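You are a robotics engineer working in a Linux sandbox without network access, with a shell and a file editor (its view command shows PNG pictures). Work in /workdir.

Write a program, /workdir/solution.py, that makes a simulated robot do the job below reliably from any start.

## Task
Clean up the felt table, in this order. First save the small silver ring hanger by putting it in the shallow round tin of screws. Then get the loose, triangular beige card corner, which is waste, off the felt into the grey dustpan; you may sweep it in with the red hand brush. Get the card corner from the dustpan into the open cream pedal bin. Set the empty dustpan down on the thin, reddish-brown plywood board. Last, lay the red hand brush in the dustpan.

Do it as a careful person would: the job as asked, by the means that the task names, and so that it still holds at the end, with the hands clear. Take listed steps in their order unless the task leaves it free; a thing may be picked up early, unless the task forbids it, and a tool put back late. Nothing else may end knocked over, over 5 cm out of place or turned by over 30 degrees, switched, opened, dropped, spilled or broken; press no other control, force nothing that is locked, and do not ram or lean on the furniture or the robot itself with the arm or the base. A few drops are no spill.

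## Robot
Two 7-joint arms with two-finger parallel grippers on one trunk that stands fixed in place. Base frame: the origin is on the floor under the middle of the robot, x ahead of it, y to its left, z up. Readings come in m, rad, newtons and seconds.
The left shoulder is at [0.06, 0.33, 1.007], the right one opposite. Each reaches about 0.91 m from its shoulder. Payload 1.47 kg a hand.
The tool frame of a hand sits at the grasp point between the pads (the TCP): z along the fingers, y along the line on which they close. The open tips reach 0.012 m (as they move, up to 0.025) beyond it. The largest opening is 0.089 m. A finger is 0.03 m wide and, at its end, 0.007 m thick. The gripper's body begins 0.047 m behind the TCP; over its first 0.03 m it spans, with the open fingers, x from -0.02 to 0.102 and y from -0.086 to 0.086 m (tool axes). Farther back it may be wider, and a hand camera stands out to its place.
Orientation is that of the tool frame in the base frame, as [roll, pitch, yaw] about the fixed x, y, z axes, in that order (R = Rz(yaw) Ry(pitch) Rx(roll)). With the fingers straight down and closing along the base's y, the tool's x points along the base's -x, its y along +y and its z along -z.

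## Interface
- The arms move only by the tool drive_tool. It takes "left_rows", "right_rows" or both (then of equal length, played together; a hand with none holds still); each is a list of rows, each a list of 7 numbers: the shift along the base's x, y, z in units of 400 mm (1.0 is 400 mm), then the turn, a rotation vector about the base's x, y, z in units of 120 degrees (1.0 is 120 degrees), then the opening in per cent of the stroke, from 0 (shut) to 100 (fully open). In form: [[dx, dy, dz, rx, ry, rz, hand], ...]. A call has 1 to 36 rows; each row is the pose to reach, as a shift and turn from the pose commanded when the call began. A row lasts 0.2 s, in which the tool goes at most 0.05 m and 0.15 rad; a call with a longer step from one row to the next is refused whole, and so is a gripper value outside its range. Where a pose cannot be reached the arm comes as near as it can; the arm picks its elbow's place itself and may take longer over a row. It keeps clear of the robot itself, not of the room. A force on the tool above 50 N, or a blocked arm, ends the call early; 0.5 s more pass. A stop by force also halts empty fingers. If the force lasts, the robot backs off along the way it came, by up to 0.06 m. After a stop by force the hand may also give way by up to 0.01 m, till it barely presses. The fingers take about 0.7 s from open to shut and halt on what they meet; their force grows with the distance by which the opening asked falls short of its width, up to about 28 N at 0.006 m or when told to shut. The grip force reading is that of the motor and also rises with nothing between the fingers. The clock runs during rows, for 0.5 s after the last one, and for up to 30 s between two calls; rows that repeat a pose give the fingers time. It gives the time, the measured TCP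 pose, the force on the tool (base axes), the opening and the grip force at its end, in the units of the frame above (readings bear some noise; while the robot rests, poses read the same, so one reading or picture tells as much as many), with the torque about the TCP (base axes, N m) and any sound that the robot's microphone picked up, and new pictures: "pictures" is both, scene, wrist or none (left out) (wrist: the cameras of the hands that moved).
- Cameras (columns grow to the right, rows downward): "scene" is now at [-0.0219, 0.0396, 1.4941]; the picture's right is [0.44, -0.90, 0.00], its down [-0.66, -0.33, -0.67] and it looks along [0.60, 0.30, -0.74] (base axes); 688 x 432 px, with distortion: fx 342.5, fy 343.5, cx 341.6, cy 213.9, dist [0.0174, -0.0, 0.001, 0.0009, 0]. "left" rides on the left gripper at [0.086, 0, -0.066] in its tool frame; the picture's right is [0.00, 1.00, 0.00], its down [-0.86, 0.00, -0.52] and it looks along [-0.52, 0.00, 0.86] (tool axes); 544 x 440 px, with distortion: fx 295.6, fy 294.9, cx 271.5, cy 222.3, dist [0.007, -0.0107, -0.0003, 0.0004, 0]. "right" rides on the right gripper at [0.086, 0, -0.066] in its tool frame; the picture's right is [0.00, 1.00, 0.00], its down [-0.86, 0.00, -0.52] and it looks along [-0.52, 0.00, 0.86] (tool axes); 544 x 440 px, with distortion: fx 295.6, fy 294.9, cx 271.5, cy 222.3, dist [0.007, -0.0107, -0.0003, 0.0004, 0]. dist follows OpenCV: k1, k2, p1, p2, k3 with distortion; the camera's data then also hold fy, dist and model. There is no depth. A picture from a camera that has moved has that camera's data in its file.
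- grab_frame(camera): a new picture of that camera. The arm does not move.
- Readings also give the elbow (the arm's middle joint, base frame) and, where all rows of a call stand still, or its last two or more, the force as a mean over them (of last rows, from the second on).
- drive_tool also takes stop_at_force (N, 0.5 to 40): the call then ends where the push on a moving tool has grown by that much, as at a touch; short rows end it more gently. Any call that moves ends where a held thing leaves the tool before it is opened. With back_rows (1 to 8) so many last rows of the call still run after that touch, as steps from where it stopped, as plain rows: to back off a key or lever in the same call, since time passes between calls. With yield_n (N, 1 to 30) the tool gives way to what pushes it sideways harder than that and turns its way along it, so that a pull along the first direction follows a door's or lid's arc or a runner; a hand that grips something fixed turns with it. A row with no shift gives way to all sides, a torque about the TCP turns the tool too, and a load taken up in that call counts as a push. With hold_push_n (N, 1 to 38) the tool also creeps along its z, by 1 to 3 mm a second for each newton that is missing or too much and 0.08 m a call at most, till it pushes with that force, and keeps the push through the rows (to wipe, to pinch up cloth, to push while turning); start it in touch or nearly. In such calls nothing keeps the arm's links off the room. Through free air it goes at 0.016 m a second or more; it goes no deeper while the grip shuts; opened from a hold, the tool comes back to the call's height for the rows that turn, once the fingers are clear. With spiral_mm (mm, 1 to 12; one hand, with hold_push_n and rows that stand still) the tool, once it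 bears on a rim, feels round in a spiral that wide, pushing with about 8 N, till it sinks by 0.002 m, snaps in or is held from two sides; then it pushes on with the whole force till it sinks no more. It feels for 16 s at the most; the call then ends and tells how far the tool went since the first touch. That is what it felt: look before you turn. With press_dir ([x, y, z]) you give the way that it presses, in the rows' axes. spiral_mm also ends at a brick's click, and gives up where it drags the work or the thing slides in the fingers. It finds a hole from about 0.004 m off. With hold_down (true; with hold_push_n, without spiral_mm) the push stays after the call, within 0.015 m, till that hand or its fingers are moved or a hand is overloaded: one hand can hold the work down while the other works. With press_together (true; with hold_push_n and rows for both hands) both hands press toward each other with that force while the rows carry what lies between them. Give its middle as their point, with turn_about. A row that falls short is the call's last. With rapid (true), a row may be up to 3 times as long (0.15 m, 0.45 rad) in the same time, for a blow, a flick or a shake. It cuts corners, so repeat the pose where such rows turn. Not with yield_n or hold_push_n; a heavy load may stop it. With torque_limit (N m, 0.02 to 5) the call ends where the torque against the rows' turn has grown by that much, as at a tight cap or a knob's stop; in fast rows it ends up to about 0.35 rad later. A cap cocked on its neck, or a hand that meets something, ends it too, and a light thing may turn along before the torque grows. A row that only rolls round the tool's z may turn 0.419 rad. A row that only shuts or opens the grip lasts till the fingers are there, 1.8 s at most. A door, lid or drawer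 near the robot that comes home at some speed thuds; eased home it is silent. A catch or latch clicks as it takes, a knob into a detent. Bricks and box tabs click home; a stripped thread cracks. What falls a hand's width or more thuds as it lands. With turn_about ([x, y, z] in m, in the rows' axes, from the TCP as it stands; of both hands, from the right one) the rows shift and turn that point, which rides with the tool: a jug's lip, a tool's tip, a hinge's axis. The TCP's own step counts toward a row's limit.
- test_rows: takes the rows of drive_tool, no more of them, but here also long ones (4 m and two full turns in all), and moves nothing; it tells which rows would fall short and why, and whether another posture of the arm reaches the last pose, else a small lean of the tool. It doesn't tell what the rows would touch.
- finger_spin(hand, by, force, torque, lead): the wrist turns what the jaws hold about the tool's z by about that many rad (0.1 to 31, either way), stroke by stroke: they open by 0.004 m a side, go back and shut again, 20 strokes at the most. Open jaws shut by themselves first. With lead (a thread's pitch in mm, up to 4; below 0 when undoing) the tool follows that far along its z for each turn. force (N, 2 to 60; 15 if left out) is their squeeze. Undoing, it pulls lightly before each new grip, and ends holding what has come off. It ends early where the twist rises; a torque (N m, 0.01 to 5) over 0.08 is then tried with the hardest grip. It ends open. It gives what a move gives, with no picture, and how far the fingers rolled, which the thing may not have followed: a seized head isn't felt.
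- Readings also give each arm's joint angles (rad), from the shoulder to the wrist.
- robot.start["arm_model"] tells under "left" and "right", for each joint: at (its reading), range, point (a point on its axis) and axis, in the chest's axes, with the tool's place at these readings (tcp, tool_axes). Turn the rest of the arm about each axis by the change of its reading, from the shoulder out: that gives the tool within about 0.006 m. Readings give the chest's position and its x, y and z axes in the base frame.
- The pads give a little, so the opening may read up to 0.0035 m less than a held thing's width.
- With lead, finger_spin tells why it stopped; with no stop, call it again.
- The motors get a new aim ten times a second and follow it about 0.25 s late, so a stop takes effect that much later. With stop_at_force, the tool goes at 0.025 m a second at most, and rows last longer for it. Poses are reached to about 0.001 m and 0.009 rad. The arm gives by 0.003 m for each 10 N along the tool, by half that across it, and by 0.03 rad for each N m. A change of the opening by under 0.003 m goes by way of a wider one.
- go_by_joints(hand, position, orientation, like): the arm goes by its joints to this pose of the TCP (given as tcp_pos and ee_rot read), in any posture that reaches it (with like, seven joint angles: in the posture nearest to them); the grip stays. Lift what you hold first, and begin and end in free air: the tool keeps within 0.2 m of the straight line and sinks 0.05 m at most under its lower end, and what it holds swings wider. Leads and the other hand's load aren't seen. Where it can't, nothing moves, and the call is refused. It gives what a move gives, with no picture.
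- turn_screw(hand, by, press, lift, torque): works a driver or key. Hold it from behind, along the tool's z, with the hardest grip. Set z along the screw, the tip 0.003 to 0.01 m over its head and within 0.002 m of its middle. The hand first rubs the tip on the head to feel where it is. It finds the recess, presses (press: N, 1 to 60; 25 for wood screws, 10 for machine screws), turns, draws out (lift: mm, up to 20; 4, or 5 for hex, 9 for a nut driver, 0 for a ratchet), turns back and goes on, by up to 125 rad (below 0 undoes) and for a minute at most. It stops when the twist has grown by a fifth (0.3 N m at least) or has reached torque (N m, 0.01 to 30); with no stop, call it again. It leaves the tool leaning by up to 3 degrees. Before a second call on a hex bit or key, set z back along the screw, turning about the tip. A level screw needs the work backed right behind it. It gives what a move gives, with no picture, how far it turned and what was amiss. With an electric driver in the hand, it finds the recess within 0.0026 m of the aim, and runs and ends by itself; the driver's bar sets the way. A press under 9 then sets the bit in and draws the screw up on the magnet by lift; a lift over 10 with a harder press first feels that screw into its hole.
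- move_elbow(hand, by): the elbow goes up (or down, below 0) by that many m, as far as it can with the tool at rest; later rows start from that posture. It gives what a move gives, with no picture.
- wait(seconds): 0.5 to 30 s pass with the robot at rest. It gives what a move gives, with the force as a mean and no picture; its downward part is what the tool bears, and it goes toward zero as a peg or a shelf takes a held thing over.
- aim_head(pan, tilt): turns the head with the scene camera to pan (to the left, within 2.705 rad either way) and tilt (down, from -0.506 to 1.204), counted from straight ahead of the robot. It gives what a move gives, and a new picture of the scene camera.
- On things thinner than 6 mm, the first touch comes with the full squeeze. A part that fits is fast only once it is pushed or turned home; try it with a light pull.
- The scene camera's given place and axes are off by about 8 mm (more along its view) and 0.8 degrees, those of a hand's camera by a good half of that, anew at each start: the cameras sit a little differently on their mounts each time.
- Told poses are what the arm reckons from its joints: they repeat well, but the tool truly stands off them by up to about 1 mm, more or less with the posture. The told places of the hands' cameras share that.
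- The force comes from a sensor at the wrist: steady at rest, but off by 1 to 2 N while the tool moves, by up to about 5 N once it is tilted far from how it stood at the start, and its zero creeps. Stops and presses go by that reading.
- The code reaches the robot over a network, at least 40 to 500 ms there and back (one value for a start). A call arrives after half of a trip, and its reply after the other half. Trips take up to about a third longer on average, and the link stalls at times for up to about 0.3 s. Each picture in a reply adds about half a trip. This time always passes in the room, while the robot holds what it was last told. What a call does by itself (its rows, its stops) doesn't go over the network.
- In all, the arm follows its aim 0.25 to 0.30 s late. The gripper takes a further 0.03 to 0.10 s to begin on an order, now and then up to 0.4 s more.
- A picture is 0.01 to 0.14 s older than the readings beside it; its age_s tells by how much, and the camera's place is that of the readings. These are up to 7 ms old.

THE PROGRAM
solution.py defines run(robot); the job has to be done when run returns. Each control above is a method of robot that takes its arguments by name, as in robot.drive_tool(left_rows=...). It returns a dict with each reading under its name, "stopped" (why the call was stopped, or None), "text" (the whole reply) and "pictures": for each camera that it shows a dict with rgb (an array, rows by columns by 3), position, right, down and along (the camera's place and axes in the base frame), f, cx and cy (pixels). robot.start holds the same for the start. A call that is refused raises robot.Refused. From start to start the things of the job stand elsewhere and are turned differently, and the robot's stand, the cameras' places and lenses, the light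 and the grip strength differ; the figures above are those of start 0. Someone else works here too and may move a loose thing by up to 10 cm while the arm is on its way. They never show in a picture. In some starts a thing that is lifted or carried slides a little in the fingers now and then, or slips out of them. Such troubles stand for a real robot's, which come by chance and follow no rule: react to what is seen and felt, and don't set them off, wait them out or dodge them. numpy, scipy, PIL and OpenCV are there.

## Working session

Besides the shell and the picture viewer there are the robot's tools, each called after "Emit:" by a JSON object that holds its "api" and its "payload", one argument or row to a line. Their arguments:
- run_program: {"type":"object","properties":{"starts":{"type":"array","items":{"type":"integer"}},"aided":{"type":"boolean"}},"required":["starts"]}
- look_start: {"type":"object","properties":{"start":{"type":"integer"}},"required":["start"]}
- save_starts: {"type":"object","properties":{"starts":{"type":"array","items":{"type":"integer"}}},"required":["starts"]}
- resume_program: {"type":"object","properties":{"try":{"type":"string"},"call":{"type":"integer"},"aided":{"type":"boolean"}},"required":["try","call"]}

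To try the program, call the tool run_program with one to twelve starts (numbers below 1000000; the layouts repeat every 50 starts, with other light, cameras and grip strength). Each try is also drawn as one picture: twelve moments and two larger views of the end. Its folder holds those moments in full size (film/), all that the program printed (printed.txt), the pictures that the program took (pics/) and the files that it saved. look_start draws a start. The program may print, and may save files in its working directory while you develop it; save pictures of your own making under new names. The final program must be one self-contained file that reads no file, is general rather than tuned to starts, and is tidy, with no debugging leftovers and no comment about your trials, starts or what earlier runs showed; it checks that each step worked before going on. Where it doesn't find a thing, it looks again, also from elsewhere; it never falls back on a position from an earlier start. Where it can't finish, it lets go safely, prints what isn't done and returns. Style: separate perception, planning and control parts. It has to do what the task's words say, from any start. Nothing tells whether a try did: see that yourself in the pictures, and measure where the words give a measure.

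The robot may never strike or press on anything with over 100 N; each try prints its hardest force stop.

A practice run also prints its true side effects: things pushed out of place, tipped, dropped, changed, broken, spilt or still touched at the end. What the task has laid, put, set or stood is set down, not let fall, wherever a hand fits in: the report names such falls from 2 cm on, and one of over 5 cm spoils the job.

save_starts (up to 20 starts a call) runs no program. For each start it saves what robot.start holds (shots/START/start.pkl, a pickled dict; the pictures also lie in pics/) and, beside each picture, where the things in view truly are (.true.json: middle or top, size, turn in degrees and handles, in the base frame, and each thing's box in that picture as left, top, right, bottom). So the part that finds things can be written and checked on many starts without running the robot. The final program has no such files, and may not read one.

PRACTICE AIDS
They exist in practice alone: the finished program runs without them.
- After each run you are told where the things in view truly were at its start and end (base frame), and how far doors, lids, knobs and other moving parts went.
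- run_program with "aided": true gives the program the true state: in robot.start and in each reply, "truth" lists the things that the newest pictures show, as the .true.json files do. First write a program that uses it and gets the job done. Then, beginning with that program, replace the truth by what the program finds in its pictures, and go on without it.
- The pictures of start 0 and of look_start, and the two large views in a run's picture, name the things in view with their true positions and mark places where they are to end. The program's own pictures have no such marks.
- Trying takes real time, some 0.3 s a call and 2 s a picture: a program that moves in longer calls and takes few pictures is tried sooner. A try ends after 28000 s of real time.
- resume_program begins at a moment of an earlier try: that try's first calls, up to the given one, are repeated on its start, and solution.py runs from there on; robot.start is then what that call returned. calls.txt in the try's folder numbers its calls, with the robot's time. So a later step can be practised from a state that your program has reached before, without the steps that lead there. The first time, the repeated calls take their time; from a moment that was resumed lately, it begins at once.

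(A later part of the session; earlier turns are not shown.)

```bash
cd /workdir; cat dev/src/50_plan.py dev/src/55_goals.py
```

```text
# ======================================================================================
# Planning: free space and paths
# ======================================================================================

LINK_MARGIN = 0.008
TRAVEL_MARGIN = 0.03
CLUTTER_HEIGHT = 0.045
GRAZE = 0.0025
AMPLE = 0.08


def pair_gaps(a, a_radii, b, b_radii):
    """The gaps between every ball of one set and every ball of another."""
    square = ((a * a).sum(-1)[..., :, None] + (b * b).sum(-1)[..., None, :]
              - 2 * a @ np.swapaxes(b, -1, -2))
    return np.sqrt(np.maximum(square, 0)) - a_radii[:, None] - b_radii


def polyline(corners, step=0.03, turn_step=0.12):
    """Evenly spaced poses along a chain of poses, both ends included."""
    return corners[:1] + [pose for a, b in zip(corners, corners[1:])
                          for pose in line_of_poses(a, b, step, turn_step)]


class Room:
    """What one arm, with its opening and its load, has to keep clear of."""

    def __init__(self, hand, things, walls, front, other_arm, opening, load=None):
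        self.hand, self.things, self.walls, self.front, self.load = hand, things, walls, front, load
        self.other_arm = other_arm
        self.hand_balls = self.tool_balls = hand_balls(opening)
        if load:
            skin = load.pose.place(load.shape.skin)
            self.tool_balls = np.vstack([self.hand_balls, np.column_stack([skin, np.zeros(len(skin))])])

    def distance(self, points, floor=TABLE):
        flat = points.reshape(-1, 3)
        off_mast = flat - HEAD
        off_mast[:, 2] = np.maximum(off_mast[:, 2], 0)
        least = np.minimum.reduce([flat[:, 2] - floor, norm(off_mast) - 0.05, norm(flat - HEAD) - 0.14]
                                  + [wall.offset - flat @ wall.normal for wall in self.walls])
        for shape, pose in self.things:
            local = pose.local(flat)
            near = box_distance(local, shape.lows.min(0), shape.highs.max(0)) < 0.07 + AMPLE
            least[near] = np.minimum(least[near], shape.distance(local[near]))
        return least.reshape(points.shape[:-1])

    def tool_gaps(self, poses):
        """The free space round each ball of the hand and its load, at each of some tool poses."""
        centres = np.array([pose.place(self.tool_balls[:, :3]) for pose in poses])
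        return self.distance(centres) - self.tool_balls[:, 3]

    def tool_fits(self, poses, taking, graze=GRAZE):
        """Whether the tool is free all along a line; a thing to be taken may touch what it lies by."""
        gaps = self.tool_gaps(poses)
        if taking:
            load = slice(len(self.hand_balls), None)
            gaps[:, load] -= np.clip(gaps[0, load].min(), -0.012, 0)
        return gaps.min() > -graze

    def hand_gap(self, pose):
        """The free space between the hand and the things round it."""
        return (self.distance(pose.place(self.hand_balls[:, :3]), 0) - self.hand_balls[:, 3]).min()

    def arm_clearance(self, joints, floor=TABLE):
        """The free space round the arm's links, and between the tool and the robot."""
        centres, radii, link = arm_balls(self.hand, joints, self.tool_balls)
        gaps = pair_gaps(centres, radii, *self.other_arm).min(-1) - 0.05
        links = (link > 0) & (link < 6)
        gaps[..., links] = np.minimum(gaps[..., links], self.distance(centres[..., links, :], floor)
                                      - radii[links] - LINK_MARGIN)
        for near, far in ((link <= 1, link >= 4), ((link == 2) | (link == 3), link == 6)):
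            own = pair_gaps(centres[..., far, :], radii[far], centres[..., near, :], radii[near])
            gaps[..., far] = np.minimum(gaps[..., far], own.min(-1) + 0.005)
        return np.minimum(gaps[..., link > 0].min(-1), AMPLE)

    def travel_clearance(self, joints):
        """The free space on a move by the joints, above any clutter.

        The elbow may not hang under both the arm and the tool. A load has to stay over the table,
        and the dustpan has to stay about level.
        """
        floor = TABLE + CLUTTER_HEIGHT
        tcp, axes = tool_pose(self.hand, joints)
        centres = tcp[..., None, :] + self.tool_balls[:, :3] @ np.swapaxes(axes, -1, -2)
        clearance = np.minimum(self.arm_clearance(joints, floor),
                               (self.distance(centres, floor) - self.tool_balls[:, 3]).min(-1))
        clearance = np.minimum(clearance, elbow_height(self.hand, joints) - 0.015)
        if self.load:
            across, edge = self.front
            clearance = np.minimum(clearance, (tcp @ across - edge + 0.06) / 4)
        if self.load and self.load.shape is PAN:
            clearance = np.minimum(clearance, 0.5 * ((axes @ self.load.pose.R)[..., 2, 2] - 0.75))
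        return clearance

    def along(self, joints, poses):
        """The arm's clearance along a line of poses from each of some postures, and where each ends.

        The clearance is below zero for a posture in which the line cannot be followed.
        """
        track, miss = follow(self.hand, joints, poses)
        followed = (miss < 0.002) & (joint_room(track).min(1) > 0.1)
        return np.where(followed, self.arm_clearance(track).min(1), -1.0), track[:, -1]


class Router:
    """Finds a path in joint space between two postures."""

    def __init__(self, room, start, goal, margin, barred, rng):
        self.room, self.margin, self.rng = room, margin, rng
        self.barred = [posture for hand, posture in barred if hand == room.hand]
        self.ends = np.array([start, goal])
        self.end_clearance = room.travel_clearance(self.ends)

    def slack(self, joints):
        """Clearance beyond what is needed; less is needed close to a cramped end of the path."""
        from_ends = abs(joints[:, None] - self.ends).max(-1)
        need = (self.end_clearance - 0.004 + 0.03 * from_ends).min(1)
        slack = self.room.travel_clearance(joints) - np.minimum(need, self.margin)
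        for posture in self.barred:
            slack[abs(joints - posture).max(1) < np.minimum(0.4, from_ends.min(1))] = -1
        return slack

    def free(self, a, b):
        way = np.linspace(a, b, int(abs(b - a).sum() / 0.08) + 3)
        return self.slack(way[2::6]).min() > 0 and self.slack(way).min() > 0

    def samples(self, centres, spread):
        """Free postures scattered round some others, those that make the least detour first."""
        hand, count = self.room.hand, len(centres)
        scale = spread * self.rng.random((count, 1)) * [1.0, 0.8, 1.0, 0.8, 0.7, 0.7, 0.4]
        joints = centres + self.rng.normal(size=(count, 7)) * scale
        tcp, axes = tool_pose(hand, joints)
        joints = joints[(joint_room(joints) > 0.3) & (joints[:, 3] > 0.65) & (tcp[:, 0] > 0.05) & (axes[:, 2, 2] < 0)]
        joints = joints[self.slack(joints) > 0.005]
        tcp, end_tcps = tool_pose(hand, joints).p, tool_pose(hand, self.ends).p
        return joints[np.argsort((norm(joints[:, None] - self.ends) + 4 * norm(tcp[:, None] - end_tcps)).sum(1))]

    def path(self):
        """The postures to pass, the goal last; None if no path is found."""
        start, goal = self.ends
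        if self.free(start, goal):
            return [goal]
        trees = [[(start, None)], [(goal, None)]]
        for spread in (0.7, 1.2, 0.7, 1.2, 1.8, 0.7, 1.2, 1.8):
            pairs = [self.rng.choice([node for node, _ in tree], 600) for tree in trees]
            share = np.clip(self.rng.uniform(-0.3, 1.3, (600, 1)), 0, 1)
            nodes = self.samples(pairs[0] + share * (pairs[1] - pairs[0]), spread)
            for node in nodes[::len(nodes) // 60 + 1]:
                links = [self.attach(tree, node) for tree in trees]
                if all(links):
                    return self.shortened(self.branch(links[0])[::-1] + self.branch(links[1])[1:])
        return None

    def attach(self, tree, node):
        nearest = sorted(tree[1:], key=lambda entry: norm(entry[0] - node))[:2]
        for parent in [tree[0]] + nearest:
            if self.free(parent[0], node):
                tree.append((node, parent))
                return tree[-1]
        return None

    @staticmethod
    def branch(entry):
        nodes = []
        while entry:
            node, entry = entry
            nodes.append(node)
        return nodes

    def shortened(self, nodes):
        kept, at = [], 0
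        while at < len(nodes) - 1:
            at = next((k for k in range(len(nodes) - 1, at + 1, -1) if self.free(nodes[at], nodes[k])), at + 1)
            kept.append(nodes[at])
        return kept


# ======================================================================================
# Planning: taking and setting down
# ======================================================================================

# The tool's pose in the thing's frame, and how the thing then sits in the hand.
Grasp = namedtuple("Grasp", "pose load width opening cost")
# A line into a tool pose, with the postures in which it can be entered and what each costs.
Access = namedtuple("Access", "line entries costs")
Goal = namedtuple("Goal", "pose cost")
# One end of a transfer: the line and the posture chosen for it.
Visit = namedtuple("Visit", "line entry")
Transfer = namedtuple("Transfer", "hand shape grasp pick goal cost")

FINGER_ROOM = 0.026
TURNING_ROLL = np.pi / 4
LIFT = 0.115
HOVER = 0.04


def load_of(shape, tool, point, roll):
    """How a thing sits in the shut fingers: jaws that are rolled far turn it onto its next side."""
    if abs(roll) > TURNING_ROLL:
        snap = rot_x(np.sign(roll) * np.pi / 2 - roll)
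        tool = shape.upright.inverse() @ Pose(point - snap @ point, snap) @ tool
        shape = min(STANCES[shape.name], key=lambda stance: (stance.upright @ tool).R[2, 2])
        tool = shape.upright @ tool
    return Load(shape, tool.inverse())


@lru_cache(maxsize=None)
def grasps_of(shape):
    """The ways to take a thing, the surest first."""
    found = []
    lean_cost = 0.6 if shape.radius > 0.06 else 4 if shape.radius > 0.03 else 30
    for point, width, cost, rolls in shape.grips:
        for lean, roll, flip in product(np.radians(shape.leans), np.radians(rolls), (0, np.pi)):
            turning = abs(roll) > TURNING_ROLL
            opening = np.clip(width + min(width, FINGER_ROOM) + 0.02 * abs(roll) * (not turning), 0.03, FULL_OPENING)
            balls, tips = hand_balls(opening), box(-.015, .015, -opening / 2, opening / 2, 0, tip_reach(width))
            axes = rot_x(roll) @ rot_z(flip) @ FINGERS_DOWN @ rot_y(lean)
            lowest = shape.floor - (tips @ axes[2]).min()
            for short in (0.0, 0.007, 0.014) if turning else (0.006,):
                tcp = point - np.clip((point[2] - lowest) / axes[2, 2], short, 0.02) * axes[:, 2]
                if shape is HANGER:
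                    tcp = tcp + 0.008 * np.sign(np.round(axes[2, 0], 3)) * axes[:, 0]
                pose = Pose(np.append(tcp[:2], max(tcp[2], lowest)), axes)
                if (shape.distance(pose.place(balls[:, :3])) - balls[:, 3]).min() > -0.002:
                    risk = 1.9 + 6000 * short ** 2 if turning else 0.4 + 1.5 * abs(roll) if roll else 0
                    found.append(Grasp(pose, load_of(shape, pose, point, roll), width, opening,
                                       cost + lean_cost * lean ** 2 + risk))
    return sorted(found, key=lambda grasp: grasp.cost)


def hover_line(line, loaded):
    """The poses from the outer end of a line to just short of its inner end.

    A load goes straight down; an empty hand moves square to the line on which its jaws shut.
    """
    jaws = line[-1].R[:, 1]
    if loaded or abs(jaws[2]) < 0.1:
        return line[:-1] + [line[-1].raised(HOVER)]
    hover = line[-1].shifted((HOVER + 0.01) * unit(UP - jaws[2] * jaws))
    return [line[0], hover.raised(0.03), hover]


def spread_out(joints, count):
    """The first postures of a list that differ clearly from each other."""
    kept = []
    for posture in joints:
        if len(kept) < count and all(abs(posture - other).max() > 0.25 for other in kept):
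            kept.append(posture)
    return np.array(kept)


def cramp_cost(clearance):
    return 1.5 * np.clip(1 - clearance / 0.045, 0, 1) ** 2


def travel_cost(start, end):
    return 0.08 * (abs(end - start) * [1, 1, 1, 1, 1, 1, 0.4]).sum(-1)


def other_hand(hand):
    return HANDS[hand == "left"]


class Planner:
    """Chooses hands, grasps and postures for a given state of the table and the arms.

    It shuns the tool poses at which something has gone wrong, and the postures that an arm would not take.
    """

    def __init__(self, things, walls, front, joints, shunned=(), barred=()):
        self.things, self.walls, self.front, self.joints = things, walls, front, joints
        self.shunned, self.barred = shunned, barred

    def posture_cost(self, hand, joints):
        """Dislikes joints near their stops, and an elbow that is low or behind the shoulder."""
        elbow = link_frames(hand, joints)[2][0] - SHOULDER[hand]
        return (2.0 * np.maximum(0.5 - joint_room(joints), 0) + 1.0 * np.maximum(0.15 - elbow[..., 2], 0)
                + 2.0 * np.maximum(-elbow[..., 0], 0)
                + sum(2.0 * (abs(joints - posture).max(-1) < 0.4) for side, posture in self.barred if side == hand))

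    def room(self, hand, opening, load=None, other_yields=False):
        """The room for one arm; the other arm counts as it stands, unless it will make way."""
        other = other_hand(hand)
        centres, radii, link = arm_balls(other, self.joints[other], np.vstack([PALM_BALLS, (0, 0, -.03, .09)]))
        other_arm = (centres[link == 0], radii[link == 0] + 0.03) if other_yields else (centres, radii)
        things = [thing for name, thing in self.things.items() if not (load and name == load.shape.name)]
        return Room(hand, things, self.walls, self.front, other_arm, opening, load)

    def ways_out(self, hand, pose):
        """Lines on which the tool may leave a pose, with what each costs."""
        inward = unit((SHOULDER[hand] - pose.p) * [1, 1, 0])
        off_bin = unit((pose.p - self.things["bin"].pose.p) * [1, 1, 0])
        round_bin = np.cross(UP, inward) * np.sign(np.cross(UP, inward) @ off_bin)
        yield [pose, pose.raised(LIFT)], 0.0
        for side in (0.06 * inward, 0.07 * round_bin, 0.05 * inward + 0.12 * round_bin):
            yield [pose, pose.raised(0.045), pose.raised(LIFT).shifted(side)], 0.1 + norm(side)

    def access(self, room, pose, taking=False):
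        """The best line to a tool pose; None if the pose is out of reach."""
        hand = room.hand
        if norm(pose.p - SHOULDER[hand]) > 0.906:
            return None
        joints = postures(hand, pose)
        if not len(joints) or not room.tool_fits([pose], taking):
            return None
        joints = joints[::len(joints) // 90 + 1]
        clear = room.arm_clearance(joints)
        rank = np.argsort(self.posture_cost(hand, joints) + cramp_cost(clear))
        joints = spread_out(joints[rank[clear[rank] > 0]], 10)
        failures = sum(side == hand and norm(bad.p - pose.p) < 0.02 and norm(bad.turn_to(pose)) < 0.2
                       for side, bad in self.shunned)
        best, risk = None, 0.6 * failures + 60 * max(0, 0.006 - room.hand_gap(pose))
        for corners, cost in self.ways_out(hand, pose) if len(joints) else ():
            if not room.tool_fits(polyline(corners, 0.015), taking):
                continue
            clear, entries = room.along(joints, polyline(corners, 0.04))
            at_entry = room.travel_clearance(entries)
            ok = (clear > 0) & (joint_room(entries) > 0.22) & (at_entry > 0.003)
            costs = cost + risk + self.posture_cost(hand, entries) + cramp_cost(clear) + cramp_cost(at_entry)
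            if ok.any() and (best is None or costs[ok].min() < best.costs.min()):
                best = Access(corners[::-1], entries[ok], costs[ok])
            if ok.any() and np.minimum(clear, at_entry)[ok].max() > 0.03:
                break
        return best

    def best_goal(self, room, goals, starts, start_costs, limit=np.inf):
        """The cheapest goal for the room's load: cost, goal, the start posture's index, visit."""
        best, reached = None, 0
        for goal in goals:
            if goal.cost + start_costs.min() + 0.2 > limit or reached >= 20:
                break
            way = self.access(room, goal.pose @ room.load.pose.inverse())
            if way:
                reached += 1
                total = start_costs[:, None] + way.costs + goal.cost + travel_cost(starts[:, None], way.entries)
                i, j = np.unravel_index(total.argmin(), total.shape)
                if total[i, j] < limit:
                    limit, best = total[i, j], (total[i, j], goal, i, Visit(way.line, way.entries[j]))
        return best

    def transfer(self, thing, goals_for, limit=np.inf):
        """The best way for one hand to take a thing to one of the goals for its shape; None if there is none."""
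        best, goals_for = None, lru_cache(maxsize=None)(goals_for)
        for grasp, hand in product(grasps_of(thing.shape), HANDS):
            if grasp.cost + 0.4 > limit:
                break
            goals = goals_for(grasp.load.shape)
            if not goals or grasp.cost + goals[0].cost + 0.4 > limit:
                continue
            room = self.room(hand, grasp.opening, grasp.load, True)
            way = self.access(room, thing.pose @ grasp.pose, taking=True)
            if way:
                costs = grasp.cost + way.costs + 0.5 * travel_cost(self.joints[hand], way.entries)
                found = self.best_goal(room, goals, way.entries, costs, limit)
                if found:
                    limit, goal, i, _ = found
                    best = Transfer(hand, thing.shape, grasp, Visit(way.line, way.entries[i]), goal, limit)
        return best

    def relay(self, thing, goals_for, spots_for, limit):
        """A transfer to one of some spots from which a second one reaches the goals."""
        tried, spots_for = [], lru_cache(maxsize=None)(spots_for)

        def untried(shape):
            return [spot for spot in spots_for(shape) if all(
                norm(spot.pose.p - pose.p) > 0.07 or abs(wrap(spot.pose.yaw - pose.yaw)) > 0.7 for pose in tried)]

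        for _ in range(8):
            first = self.transfer(thing, untried, limit - 1.5)
            if not first:
                return None
            moved = Thing(first.grasp.load.shape, first.goal.pose)
            later = Planner({**self.things, thing.shape.name: moved}, self.walls, self.front, self.joints)
            if later.transfer(moved, goals_for, min(limit - first.cost, 5.5)):
                return first
            tried.append(moved.pose)
        return None

    def vantage(self, point, distance, hands, load=None):
        """A hand, the first if it will do, and a posture in which its camera looks down on a point."""
        best = (np.inf, None)
        for rank, hand in enumerate(hands):
            room = self.room(hand, FULL_OPENING, load, True)
            joints, costs = [np.zeros((0, 7))], [np.zeros(0)]
            for farther, tilt, toward in product((1.0, 1.35), (0.1, 0.4, 0.75), turns(8)):
                axes = rot_z(toward) @ rot_y(tilt)
                sight = point + np.linspace(0.12, farther * distance, 12)[:, None] * axes[:, 2]
                for spin in turns(6) if room.distance(sight).min() > 0.02 else ():
                    camera = Pose(sight[-1], axes @ rot_z(spin) @ rot_x(np.pi - 0.12))
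                    joints.append(postures(hand, camera @ HAND_CAMERA.inverse(), 10))
                    costs.append(np.full(len(joints[-1]), 0.6 * rank + 1.5 * tilt ** 2 + 2 * (farther - 1)))
            joints = np.concatenate(joints)
            costs = np.concatenate(costs) + self.posture_cost(hand, joints) + travel_cost(self.joints[hand], joints)
            for batch in np.array_split(np.argsort(costs), 20) if len(costs) > 20 else ():
                if costs[batch[0]] > best[0]:
                    break
                clear = room.travel_clearance(joints[batch])
                total = np.where(clear > 0.015, costs[batch] + 2 * cramp_cost(clear), np.inf)
                if total.min() < best[0]:
                    best = (total.min(), (hand, joints[batch[total.argmin()]]))
        return best[1]

    def rest(self, hand):
        """A posture in which an arm is drawn in, high and well to its own side."""
        room, side = self.room(hand, FULL_OPENING), 1 if hand == "left" else -1
        best = (np.inf, None)
        for angle, radius, height in product((1.0, 0.5, 0.0), (0.2, 0.28), (1.25, 1.38)):
            place = SHOULDER[hand] * [1, 1, 0] + radius * heading(side * angle) + height * UP
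            for yaw in side * angle + turns(4):
                joints = postures(hand, Pose(place, rot_z(yaw) @ FINGERS_DOWN), 16)
                if len(joints):
                    costs = (0.6 * (1 - angle) + self.posture_cost(hand, joints) + travel_cost(self.joints[hand], joints)
                             + 3 * cramp_cost(room.travel_clearance(joints) - 0.02))
                    best = min(best, (costs.min(), joints[costs.argmin()]), key=lambda entry: entry[0])
        return best[1]


# ======================================================================================
# Planning: where things are to go
# ======================================================================================

def by_cost(goals):
    return sorted(goals, key=lambda goal: goal.cost)


def tilted_goals(shape, middles, tilts, tilt_cost):
    """Goals that bring the middle of a thing to given points, at any turn and some tilt."""
    goals = []
    for (middle, cost), tilt in product(middles, np.radians(tilts)):
        for toward, yaw in product(turns(8), turns(6)) if tilt else product([0], turns(12)):
            axes = rot_z(toward) @ rot_y(tilt) @ rot_z(yaw - toward)
            place = middle + 0.5 * shape.radius * np.sin(tilt) * UP - axes @ shape.middle
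            goals.append(Goal(Pose(place, axes), cost + tilt_cost * tilt ** 2))
    return by_cost(goals)


def goals_in_tin(tin, shape):
    """Poses of the hanger just above the screws."""
    return tilted_goals(shape, [(tin.pose.place((0, 0, 0.0125 + shape.middle[2])), 0)], (0, 15, 30, 42), 4.0)


def goals_in_bin(bin_, shape):
    """Poses of the card in the bin's mouth, on the side away from the lid."""
    spots = [(0, -0.025, -0.03, 0), (0, -0.03, 0.015, 0.5)]
    middles = [(bin_.pose.place((x, y, BIN_HEIGHT + z)), cost) for x, y, z, cost in spots]
    return tilted_goals(shape, middles, (0, 25, 50, 70), 0.5)


def card_goals_in_pan(pan, shape):
    spots = [(0.05, 0, 0), (0.075, 0, 0.3), (0.06, 0.04, 0.4), (0.06, -0.04, 0.4)]
    middles = [(pan.pose.place((x, y, PAN_FLOOR + shape.middle[2])), cost) for x, y, cost in spots]
    return tilted_goals(shape, middles, (0,), 0)


def goals_on_board(board, shape):
    """Poses of the dustpan with its whole body on the board, the nearer to the middle the better."""
    goals = []
    body = box(*PAN_BODY.T.ravel(), 0, 0)
    for yaw in turns(24):
        spread = (body @ rot_z(yaw).T)[:, :2]
        low, high = -BOARD_HALF - spread.min(0) + 0.008, BOARD_HALF - spread.max(0) - 0.008
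        if (low > high + 0.002).any():
            continue
        inset = np.minimum(0.012, (high - low) / 2)
        ideal = np.clip(0, low + inset, high - inset)
        places = [np.clip(ideal + step, low, high) for step in [0, *ring(0.035, 0, 6)[:, :2]]]
        for place in np.unique(np.round(places, 3), axis=0):
            pose = Pose.flat(*place, yaw, BOARD_TOP)
            overhang = max(0, (abs(pose.place(shape.corners)[:, :2]) - BOARD_HALF).max())
            edge = np.minimum(place - low, high - place).min()
            goals.append(Goal(board.pose @ pose, 12 * norm(place) + 8 * overhang + 40 * max(0, 0.012 - edge)))
    return by_cost(goals)


@lru_cache(maxsize=None)
def brush_places(shape):
    """Poses in the pan's frame with the brush's head on the floor, clear of the walls and the handle."""
    points = np.vstack([np.linspace(part.points[:, None], part.points[None], 31).reshape(-1, 3)
                        for part in shape.parts])
    points = np.unique(np.round(points / 0.004) * 0.004, axis=0)
    goals = []
    for yaw in turns(24):
        turned, head = (p @ rot_z(yaw).T + PAN_FLOOR * UP for p in (points, shape.parts[2].points))
        fitting = []
        for x, y in product(np.arange(0.02, 0.111, 0.015), np.arange(-0.06, 0.061, 0.015)):
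            place = (x, y, 0) - rot_z(yaw) @ (shape.middle * [1, 1, 0])
            low, high = (head + place).min(0), (head + place).max(0)
            room = min(low[0] + 0.034, 0.16 - high[0], low[1] + 0.1185, 0.1185 - high[1])
            if room > 0.009:
                cost = 12 * np.hypot(x - 0.04, y) + 50 * max(0, 0.02 - room) + 10 * max(0, high[0] - 0.128)
                fitting.append(Goal(Pose.flat(*place[:2], yaw, PAN_FLOOR), cost))
        clear = (goal for goal in by_cost(fitting) if box_distance(
            (turned + goal.pose.p * [1, 1, 0])[:, None], PAN.lows[2:], PAN.highs[2:]).min() > 0.003)
        goals += islice(clear, 2)
    return by_cost(goals)


def brush_goals_in_pan(pan, shape):
    return [Goal(pan.pose @ goal.pose, goal.cost) for goal in brush_places(shape)]


def goals_on_felt(shape, grid, bare, near):
    """Places for a thing with bare felt all round it, the nearer to a point the better."""
    goals, half = [], int(shape.radius / grid.cell) + 5
    for yaw in turns(12):
        plan = np.zeros((2 * half + 1,) * 2, np.uint8)
        paint(plan, ((shape.corners - shape.middle) @ rot_z(yaw).T)[:, 1::-1] / grid.cell + half, 1)
        plan = grow(plan, 2)
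        fits = correlate(bare.astype(np.float32), plan) > plan.sum() - 0.5
        for middle in grid.points(TABLE)[::3, ::3][fits[::3, ::3]]:
            pose = Pose(middle - rot_z(yaw) @ (shape.middle * [1, 1, 0]), rot_z(yaw))
            goals.append(Goal(pose, 2 * norm((middle - near)[:2])))
    return by_cost(goals)
```

```bash
cd /workdir; cat dev/src/60_control.py dev/src/40_eyes.py
```

```text
# ======================================================================================
# Control
# ======================================================================================

LIGHT_SQUEEZE = 0.0025


class Mishap(Trouble):
    """Something went otherwise than planned; the step can be tried again."""


class NoWay(Mishap):
    """An arm cannot be brought into a posture."""


class OutOfReach(Mishap):
    """The load has to be set down and taken anew."""


class Arms:
    """Gives the robot its orders, and keeps its readings, the working hand and what that holds."""

    def __init__(self, robot):
        self.robot, self.readings = robot, dict(robot.start)
        self.opening = {hand: self.width(hand) for hand in HANDS}
        self.hand, self.load = None, None

    def call(self, control, **arguments):
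        reply = getattr(self.robot, control)(**arguments)
        self.readings.update(reply)
        return reply

    def joints(self, hand):
        return np.array(self.readings[f"{hand}_joint angles"])

    def pose(self, hand):
        return Pose(np.array(self.readings[f"{hand}_tcp_pos"]),
                    Rotation.from_euler("xyz", self.readings[f"{hand}_ee_rot"]).as_matrix())

    def width(self, hand):
        return self.readings[f"{hand}_gripper_width"]

    def balls(self):
        """Centres and radii of balls round both arms as they stand."""
        arms = [arm_balls(hand, self.joints(hand), hand_balls(self.width(hand))) for hand in HANDS]
        return np.vstack([arm[0] for arm in arms]), np.concatenate([arm[1] for arm in arms])

    def carried(self):
        return [Thing(self.load.shape, self.pose(self.hand) @ self.load.pose)] if self.load else []

    def play(self, hand, rows, **options):
        """Play rows of (shift, turn, opening); True if nothing stopped them."""
        scaled = [[*(shift / 0.4), *(spin / np.radians(120)), min(100.0, 100 * opening / FULL_OPENING)]
                  for shift, spin, opening in rows]
        return not self.call("drive_tool", **{f"{hand}_rows": scaled}, pictures="none", **options)["stopped"]

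    def drive(self, hand, corners, step=0.022, **options):
        """Take the tool along straight lines through some poses; True if nothing stopped it."""
        poses = polyline([self.pose(hand), *corners], step, 0.09)[1:]
        for first in range(0, len(poses), 36):
            start = self.pose(hand)
            rows = [(pose.p - start.p, start.turn_to(pose), self.opening[hand]) for pose in poses[first:first + 36]]
            if not self.play(hand, rows, **options):
                return False
        return True

    def set_opening(self, hand, opening, steps=1):
        openings = np.linspace(self.width(hand), opening, steps + 1)[1:]
        self.opening[hand] = opening
        self.play(hand, [(np.zeros(3), np.zeros(3), max(value, 0.0)) for value in openings])

    def grips(self):
        """Whether the working hand holds anything; a slack grip is tightened to make sure."""
        if self.opening[self.hand] > 0 and self.readings[f"{self.hand}_gripper_force"] < 4:
            self.set_opening(self.hand, 0.0, steps=2)
        return self.width(self.hand) > 0.0012

    def go(self, hand, joints):
        """Move by the joints; False if the robot finds no way there."""
        pose = tool_pose(hand, joints)
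        try:
            reply = self.call("go_by_joints", hand=hand, position=pose.p.tolist(), like=joints.tolist(),
                              orientation=Rotation.from_matrix(pose.R).as_euler("xyz").tolist())
        except self.robot.Refused:
            return False
        if reply["stopped"] and "left the tool" not in reply["stopped"]:
            raise Mishap("a move was stopped on its way")
        return True

    def match_elbow(self, hand, joints):
        """Bring the elbow to the height that it has in a posture."""
        rise = link_frames(hand, joints)[2][0][2] - link_frames(hand, self.joints(hand))[2][0][2]
        if abs(rise) > 0.005:
            self.call("move_elbow", hand=hand, by=float(rise))


class Mover:
    """Takes the arms from one posture to another, round everything that is in the way."""

    JOINT_STEP = 0.5

    def __init__(self, arms, eyes):
        self.arms, self.eyes = arms, eyes
        self.shunned, self.barred, self.rng = [], [], np.random.default_rng(0)

    def planner(self):
        joints = {hand: self.arms.joints(hand) for hand in HANDS}
        return Planner(self.eyes.things, self.eyes.walls, self.eyes.front, joints, self.shunned, self.barred)

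    def room(self, hand):
        load = self.arms.load if hand == self.arms.hand else None
        return self.planner().room(hand, self.arms.width(hand) + (0.02 if load else 0), load)

    def travel(self, hand, goal):
        margin = TRAVEL_MARGIN
        for _ in range(8):
            path = Router(self.room(hand), self.arms.joints(hand), goal, margin, self.barred, self.rng).path()
            if path is None:
                margin /= 2
                if margin < 0.005:
                    break
                continue
            stray = self.pass_through(hand, path)
            if stray is None:
                return
            self.barred.append((hand, stray))
            if np.allclose(stray, goal):
                raise NoWay("the arm does not take a posture")
        self.barred.append((hand, goal))
        raise NoWay("no free way for the arm")

    def pass_through(self, hand, path):
        """Follow a path in short steps; gives the first posture that the arm did not take, if any."""
        for a, b in zip([self.arms.joints(hand), *path], path):
            for step in np.linspace(a, b, int(abs(b - a).max() / self.JOINT_STEP) + 2)[1:]:
                if not self.arms.go(hand, step):
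                    return step
                self.check_load()
                meant, taken = arm_balls(hand, np.array([step, self.arms.joints(hand)]), PALM_BALLS)[0]
                if norm(meant - taken).max() > 0.025 and not np.allclose(step, path[-1]):
                    return step
        return None

    def use(self, hand):
        """Make a hand the working one, with the other arm out of its way."""
        if hand != self.arms.hand:
            self.rest(other_hand(hand))
            self.arms.hand = hand

    def rest(self, hand):
        self.travel(hand, self.planner().rest(hand))

    def check_load(self):
        if self.arms.load and not self.arms.grips():
            (shape, pose), self.arms.load = self.arms.carried()[0], None
            self.eyes.expect(shape, pose)
            raise Mishap(f"the {shape.name} slipped out of the fingers")

    def view_from_above(self, point, distance):
        """A hand camera's picture of a point; None if no hand gets there."""
        first = self.arms.hand or "left"
        hands = [first] if self.arms.load else [first, other_hand(first)]
        found = self.planner().vantage(point, distance, hands, self.arms.load)
        if not found:
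            return None
        hand, joints = found
        with suppress(NoWay):
            self.use(hand)
            if not self.arms.load:
                self.arms.set_opening(hand, FULL_OPENING)
            self.travel(hand, joints)
            return self.eyes.from_hand(hand)
        return None


class Handler(Mover):
    """Takes things and sets them down, looking again at every stage."""

    def line_is_free(self, room, line, taking):
        """Whether the arm, as it stands, can take the tool along a line."""
        corners = [self.arms.pose(room.hand), *line]
        clearance = room.along(self.arms.joints(room.hand)[None], polyline(corners, 0.03))[0][0]
        return clearance > -2 * GRAZE and room.tool_fits(polyline(corners, 0.015)[::-1], taking, 2 * GRAZE)

    def approach(self, visit, load, opening, aim, taking):
        """Go to just short of the inner end of a line, and shift the line twice to where the aim tells."""
        hand, line = self.arms.hand, visit.line
        self.travel(hand, visit.entry)
        if not self.line_is_free(self.planner().room(hand, opening, load), line, taking):
            self.arms.match_elbow(hand, visit.entry)
        try:
            for hovering in (False, True):
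                line = moved_line(line, aim())
                room = self.planner().room(hand, opening, load)
                if not self.line_is_free(room, line[-1:] if hovering else line[1:], taking):
                    raise Mishap("the way down is not free")
                if not hovering and not self.arms.drive(hand, hover_line(line, not taking)[1:]):
                    self.check_load()
                    raise Mishap("the hand met something")
        except Mishap:
            self.leave(line)
            raise
        return line

    def leave(self, line):
        """Back out along a line from wherever the tool stands on it."""
        here = self.arms.pose(self.arms.hand)
        way = hover_line(line, bool(self.arms.load))[::-1]
        self.arms.drive(self.arms.hand, [pose for pose in way[:-1] if pose.p[2] > here.p[2] + 0.002] + way[-1:])
        self.check_load()

    def close_in(self, end, force):
        """Go the last short way, and stop at a touch; a touch well short of the end has to be felt twice."""
        hand = self.arms.hand
        for _ in range(2):
            self.arms.drive(hand, [self.arms.pose(hand).toward(end, 0.2), end], stop_at_force=force)
            if norm(self.arms.pose(hand).p - end.p) < 0.015:
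                return

    def sighted(self, name):
        """A thing as the working hand's camera sees it now."""
        if not self.eyes.check(self.arms.hand, name):
            raise Mishap(f"the {name} is not where it was")
        return self.eyes.things[name]

    def take(self, plan):
        """Pick up a thing as planned."""
        hand, shape, grasp, load = plan.hand, plan.shape, plan.grasp, plan.grasp.load

        def aim():
            thing = self.sighted(shape.name)
            if thing.shape is not shape:
                raise Mishap(f"the {shape.name} lies on another side")
            return thing.pose @ grasp.pose

        self.shunned.append((hand, plan.pick.line[-1]))
        self.use(hand)
        self.arms.set_opening(hand, grasp.opening)
        line = self.approach(plan.pick, load, grasp.opening, aim, True)
        self.close_in(line[-1], 4)
        if norm(self.arms.pose(hand).p - line[-1].p) < 0.004:
            shut = grasp.width - LIGHT_SQUEEZE if shape is HANGER else 0.0
            self.arms.set_opening(hand, shut, steps=2 + int(60 * grasp.opening))
            if self.arms.grips() and 0.3 * grasp.width < self.arms.width(hand) < grasp.width + 0.016:
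                self.arms.load = load
                self.leave(line)
                self.shunned.pop()
                return
            self.arms.set_opening(hand, grasp.opening)
        self.leave(line)
        raise Mishap(f"the fingers did not get hold of the {shape.name}")

    def put(self, goals, touch, target=None):
        """Take the load to the best of some goals and let go of it; they go along with a named target."""
        hand, load = self.arms.hand, self.arms.load
        found = self.planner().best_goal(self.room(hand), goals, self.arms.joints(hand)[None], np.zeros(1))
        if not found:
            raise OutOfReach(f"the {load.shape.name} cannot be brought to its place like this")
        visit = found[3]
        end = visit.line[-1]
        on_target = target and self.eyes.things[target].pose.inverse() @ end
        self.shunned.append((hand, end))
        line = self.approach(visit, load, self.arms.width(hand) + 0.02,
                             lambda: self.sighted(target).pose @ on_target if target else end, False)
        self.shunned.pop()
        self.close_in(line[-1].raised(-0.006 if touch else 0), touch or 3)
        if self.arms.grips():
            self.let_go()
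        self.leave(line)

    def put_straight_down(self):
        """Lower the load till it touches whatever is beneath, and let go of it."""
        start = self.arms.pose(self.arms.hand)
        self.close_in(start.raised(TABLE - start.p[2]), 4)
        self.let_go()
        self.arms.drive(self.arms.hand, [start])

    def let_go(self):
        (shape, pose), width = self.arms.carried()[0], self.arms.width(self.arms.hand)
        self.arms.load = None
        self.arms.set_opening(self.arms.hand, width + np.clip(width, 0.015, 0.02), steps=3)
        self.eyes.expect(shape, pose)


def moved_line(line, end):
    """A line shifted and turned to a new end; a large change is a mishap."""
    if norm(end.p - line[-1].p) > 0.035 or norm(line[-1].turn_to(end)) > 0.6:
        raise Mishap("something has moved")
    return [Pose(pose.p + end.p - line[-1].p, end.R) for pose in line]


# ======================================================================================
# Perception: keeping track of the table
# ======================================================================================

# The least fill, clear and seen with which a sighting counts.
LEAST = {"bin": (.80, .00, .35), "dustpan": (.80, .65, .45), "board": (.78, .58, .30), "card": (.70, .76, .60),
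         "tin": (.73, .78, .70), "brush": (.62, .45, .45), "hanger": (.62, .88, .80)}
# How much less is needed of a thing that is seen about where it is known to be.
LENIENCY = np.array([.10, .22, .22])


def middle_of(thing):
    return thing.pose.place(thing.shape.middle)


def shows_well(view, thing):
    """Whether a camera is near enough to a thing, and looks down on it steeply enough."""
    ray = view.pose.p - thing.pose.p
    return norm(ray) < 35 * thing.shape.radius and ray[2] > 0.55 * norm(ray)


class Eyes:
    """Takes pictures and keeps the places of the things up to date.

    A thing is doubted while its place is only a guess; the doubt tells how far off that may be.
    """

    CELLS = Grid(*TABLE_GRID, 0.02)
    NUDGE, ANYWHERE = 0.13, 3.0

    def __init__(self, arms):
        self.arms, self.cameras = arms, Cameras()
        self.things, self.doubted, self.missed = {}, {}, []
        self.front, self.walls = None, []
        self.seen, self.bare = np.zeros((2, *self.CELLS.shape), bool)

    def knows(self, name):
        return name in self.things and name not in self.doubted

    def expect(self, shape, pose):
        """Note where a thing should have come to rest."""
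        x, y, _ = pose.place(shape.middle) - rot_z(pose.yaw) @ shape.middle
        self.things[shape.name] = resting(shape, x, y, pose.yaw, self.others(shape.name))
        self.doubted[shape.name] = self.NUDGE + 0.6 * max(0, pose.p[2] - TABLE)

    def whereabouts(self, name):
        """A point on the table, and the distance from it within which the whole of a thing lies."""
        if name not in self.things:
            return np.array([0.6, 0.3, TABLE]), self.ANYWHERE
        thing = self.things[name]
        return np.append(middle_of(thing)[:2], TABLE), self.doubted.get(name, self.NUDGE) + thing.shape.radius

    def others(self, name):
        """The things that lie on the table, as far as is known, all but one."""
        held = self.arms.load and self.arms.load.shape.name
        return {key: thing for key, thing in self.things.items()
                if key not in (name, held) and self.doubted.get(key) != self.ANYWHERE}

    def view(self, camera, picture):
        centres, radii = self.arms.balls()
        view = View(camera, picture, self.cameras, (centres, 1.1 * radii), self.others(None).values(),
                    self.arms.carried())
        self.cameras.add(view)
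        return view

    def start_views(self):
        return [self.view(camera, picture) for camera, picture in self.arms.robot.start["pictures"].items()]

    def from_hand(self, hand):
        return self.view(hand, self.arms.call("grab_frame", camera=hand)["pictures"][hand])

    def from_head(self, point):
        ray = point - HEAD
        tilt = np.clip(np.arctan2(-ray[2], norm(ray[:2])), -0.5, 1.2)
        reply = self.arms.call("aim_head", pan=float(bearing(ray)), tilt=float(tilt))
        return self.view("scene", reply["pictures"]["scene"])

    def backdrops(self, thing, views):
        return [Backdrop(view, thing.shape, thing.pose.p[2], self.others(thing.shape.name)) for view in views]

    def share_seen(self, name, views):
        thing = self.things[name]
        return max(share_in_sight(backdrop, thing) for backdrop in self.backdrops(thing, views))

    def counts(self, sighting):
        """Whether a sighting is good enough to be taken for the thing."""
        shape, known = sighting.thing.shape, self.things.get(sighting.thing.shape.name)
        in_place = (known and norm(middle_of(sighting.thing) - middle_of(known)) < 0.015 + 0.1 * shape.radius
                    and abs(wrap(sighting.thing.pose.yaw - known.pose.yaw)) * shape.radius < 0.07)
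        return (np.array(sighting[2:]) >= LEAST[shape.name] - LENIENCY * bool(in_place)).all()

    def is_mirage(self, sighting, views):
        """Whether a thing seen from afar lies where a close look has already found nothing."""
        thing = sighting.thing
        return not any(view.close for view in views) and any(
            name == thing.shape.name and norm(place - middle_of(thing)) < 0.02 for name, place in self.missed)

    def sightings(self, name, views):
        """The fits of a thing, on any of its sides, to the likeliest places where it may be."""
        known, others = self.things.get(name), self.others(name)
        middle, reach = self.whereabouts(name)
        bounds = np.maximum(middle[:2] - reach, TABLE_GRID[0]), np.minimum(middle[:2] + reach, TABLE_GRID[1])
        for shape in STANCES[name] if known else STANCES[name][:1]:
            backdrops = self.backdrops(Thing(shape, known.pose if known else Pose.flat(0, 0, 0)), views)
            anchor = known.pose if known and known.shape is shape else None
            starts = list(rough_places(shape, backdrops, others, bounds, 4 if reach > 0.5 else 2))
            for start in starts + [known] * bool(anchor):
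                sighting = fit(start, backdrops, others, anchor)
                if (sighting and self.counts(sighting) and not self.is_mirage(sighting, views)
                        and norm((middle_of(sighting.thing) - middle)[:2]) < reach - 0.8 * shape.radius):
                    as_known = anchor and (name in self.doubted or norm(anchor.turn_to(sighting.thing.pose)) < 0.6)
                    yield sighting._replace(score=sighting.score * (1.0 if as_known else 0.88))

    def find(self, name, views):
        """Look for a thing in some pictures; True if it is found."""
        best = max(self.sightings(name, views), key=lambda sighting: sighting.score, default=None)
        if best:
            self.things[name] = best.thing
            self.doubted.pop(name, None)
        return bool(best)

    def review(self, views, but=None):
        """Catch up with any thing that the pictures show to have moved."""
        for name, thing in self.others(but).items():
            good = [view for view in views if shows_well(view, thing)]
            if not good or self.share_seen(name, good) < max(0.6, LEAST[name][2]):
                continue
            sighting = self.knows(name) and fit(thing, self.backdrops(thing, good), self.others(name), thing.pose)
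            if sighting and (np.array(sighting[2:]) >= LEAST[name]).all():
                self.things[name] = sighting.thing
            elif not (sighting and self.counts(sighting)) and not self.find(name, views):
                self.doubted.setdefault(name, self.NUDGE)
        self.map_room(views)

    def belies(self, backdrop, thing):
        """Whether a picture in which a thing was not found shows that it has left its place."""
        name, share = thing.shape.name, share_in_sight(backdrop, thing)
        if share < max(0.3, LEAST[name][2] - 0.1):
            return False
        part = share < 0.5 and fit(thing, [backdrop], self.others(name), thing.pose)
        return not (part and part.fill > 0.55 and norm(middle_of(part.thing) - middle_of(thing)) < 0.015)

    def check(self, hand, name):
        """Measure a thing again from close by; False if it should be in sight but is not found."""
        thing, views = self.things[name], [self.from_hand(hand)]
        found = self.find(name, views)
        if not found and thing.shape.radius > 0.2:
            views.append(self.from_head(middle_of(thing)))
            found = self.find(name, views[1:])
        if not found and any(self.belies(backdrop, thing) for backdrop in self.backdrops(thing, views)):
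            self.doubted.setdefault(name, self.NUDGE)
            self.missed += [(name, middle_of(thing))] * (name == "hanger")
        self.review(views, but=name)
        return self.knows(name)

    def sees_inside(self, vessel, view):
        """Whether a picture shows the hanger in the tin, or the card in the bin."""
        thing = self.things[vessel]
        if vessel == "tin":
            return norm(view.pose.p - thing.pose.p) < 0.4 and hanger_in_tin(view, thing) > 0.41
        return card_in_bin(view, thing) > 6e-4

    def map_room(self, views):
        """Note the table's edge, the frame at its end, and where the felt is bare."""
        things = self.others(None)
        self.front = self.front or table_front(views, things)
        frame = "bin" in things and find_frame(views, things, self.front)
        if frame and (not self.walls or -0.04 < frame.offset - self.walls[0].offset < 0):
            self.walls = [frame]
        for view in views:
            shown = self.shows(view, 1.3, things)
            self.seen |= shown
            self.bare[shown] = view.sample(grow(view.felt, -2), self.CELLS.points(TABLE))[shown] > 0.9

    def shows(self, view, farthest, things):
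        """The cells of the table that a picture shows between some things, from no farther than a distance."""
        points = self.CELLS.points(TABLE)
        in_sight = grow(view.free & ~view.shadow(things.values(), TABLE + 0.012), -3)
        return (view.sample(in_sight, points) > 0.99) & (norm(points - view.pose.p) < farthest)

    def table_cells(self, margin=0.0):
        """The cells of the table on which a thing may lie within reach, a margin off the bin and the frame."""
        points = self.CELLS.points(TABLE + 0.01)
        across, edge = self.front
        cells = np.minimum(*(norm(points - shoulder) for shoulder in SHOULDER.values())) < 1.0
        cells &= (points @ across > edge) & (norm(points - self.things["bin"].pose.p) > BIN_RADIUS + margin / 2)
        for wall in self.walls:
            cells &= points @ wall.normal < wall.offset - margin
        return cells

    def blind_spots(self):
        """The larger patches of the table that no picture has shown yet."""
        return grow(grow(self.table_cells() & ~self.seen, -1), 1)
```

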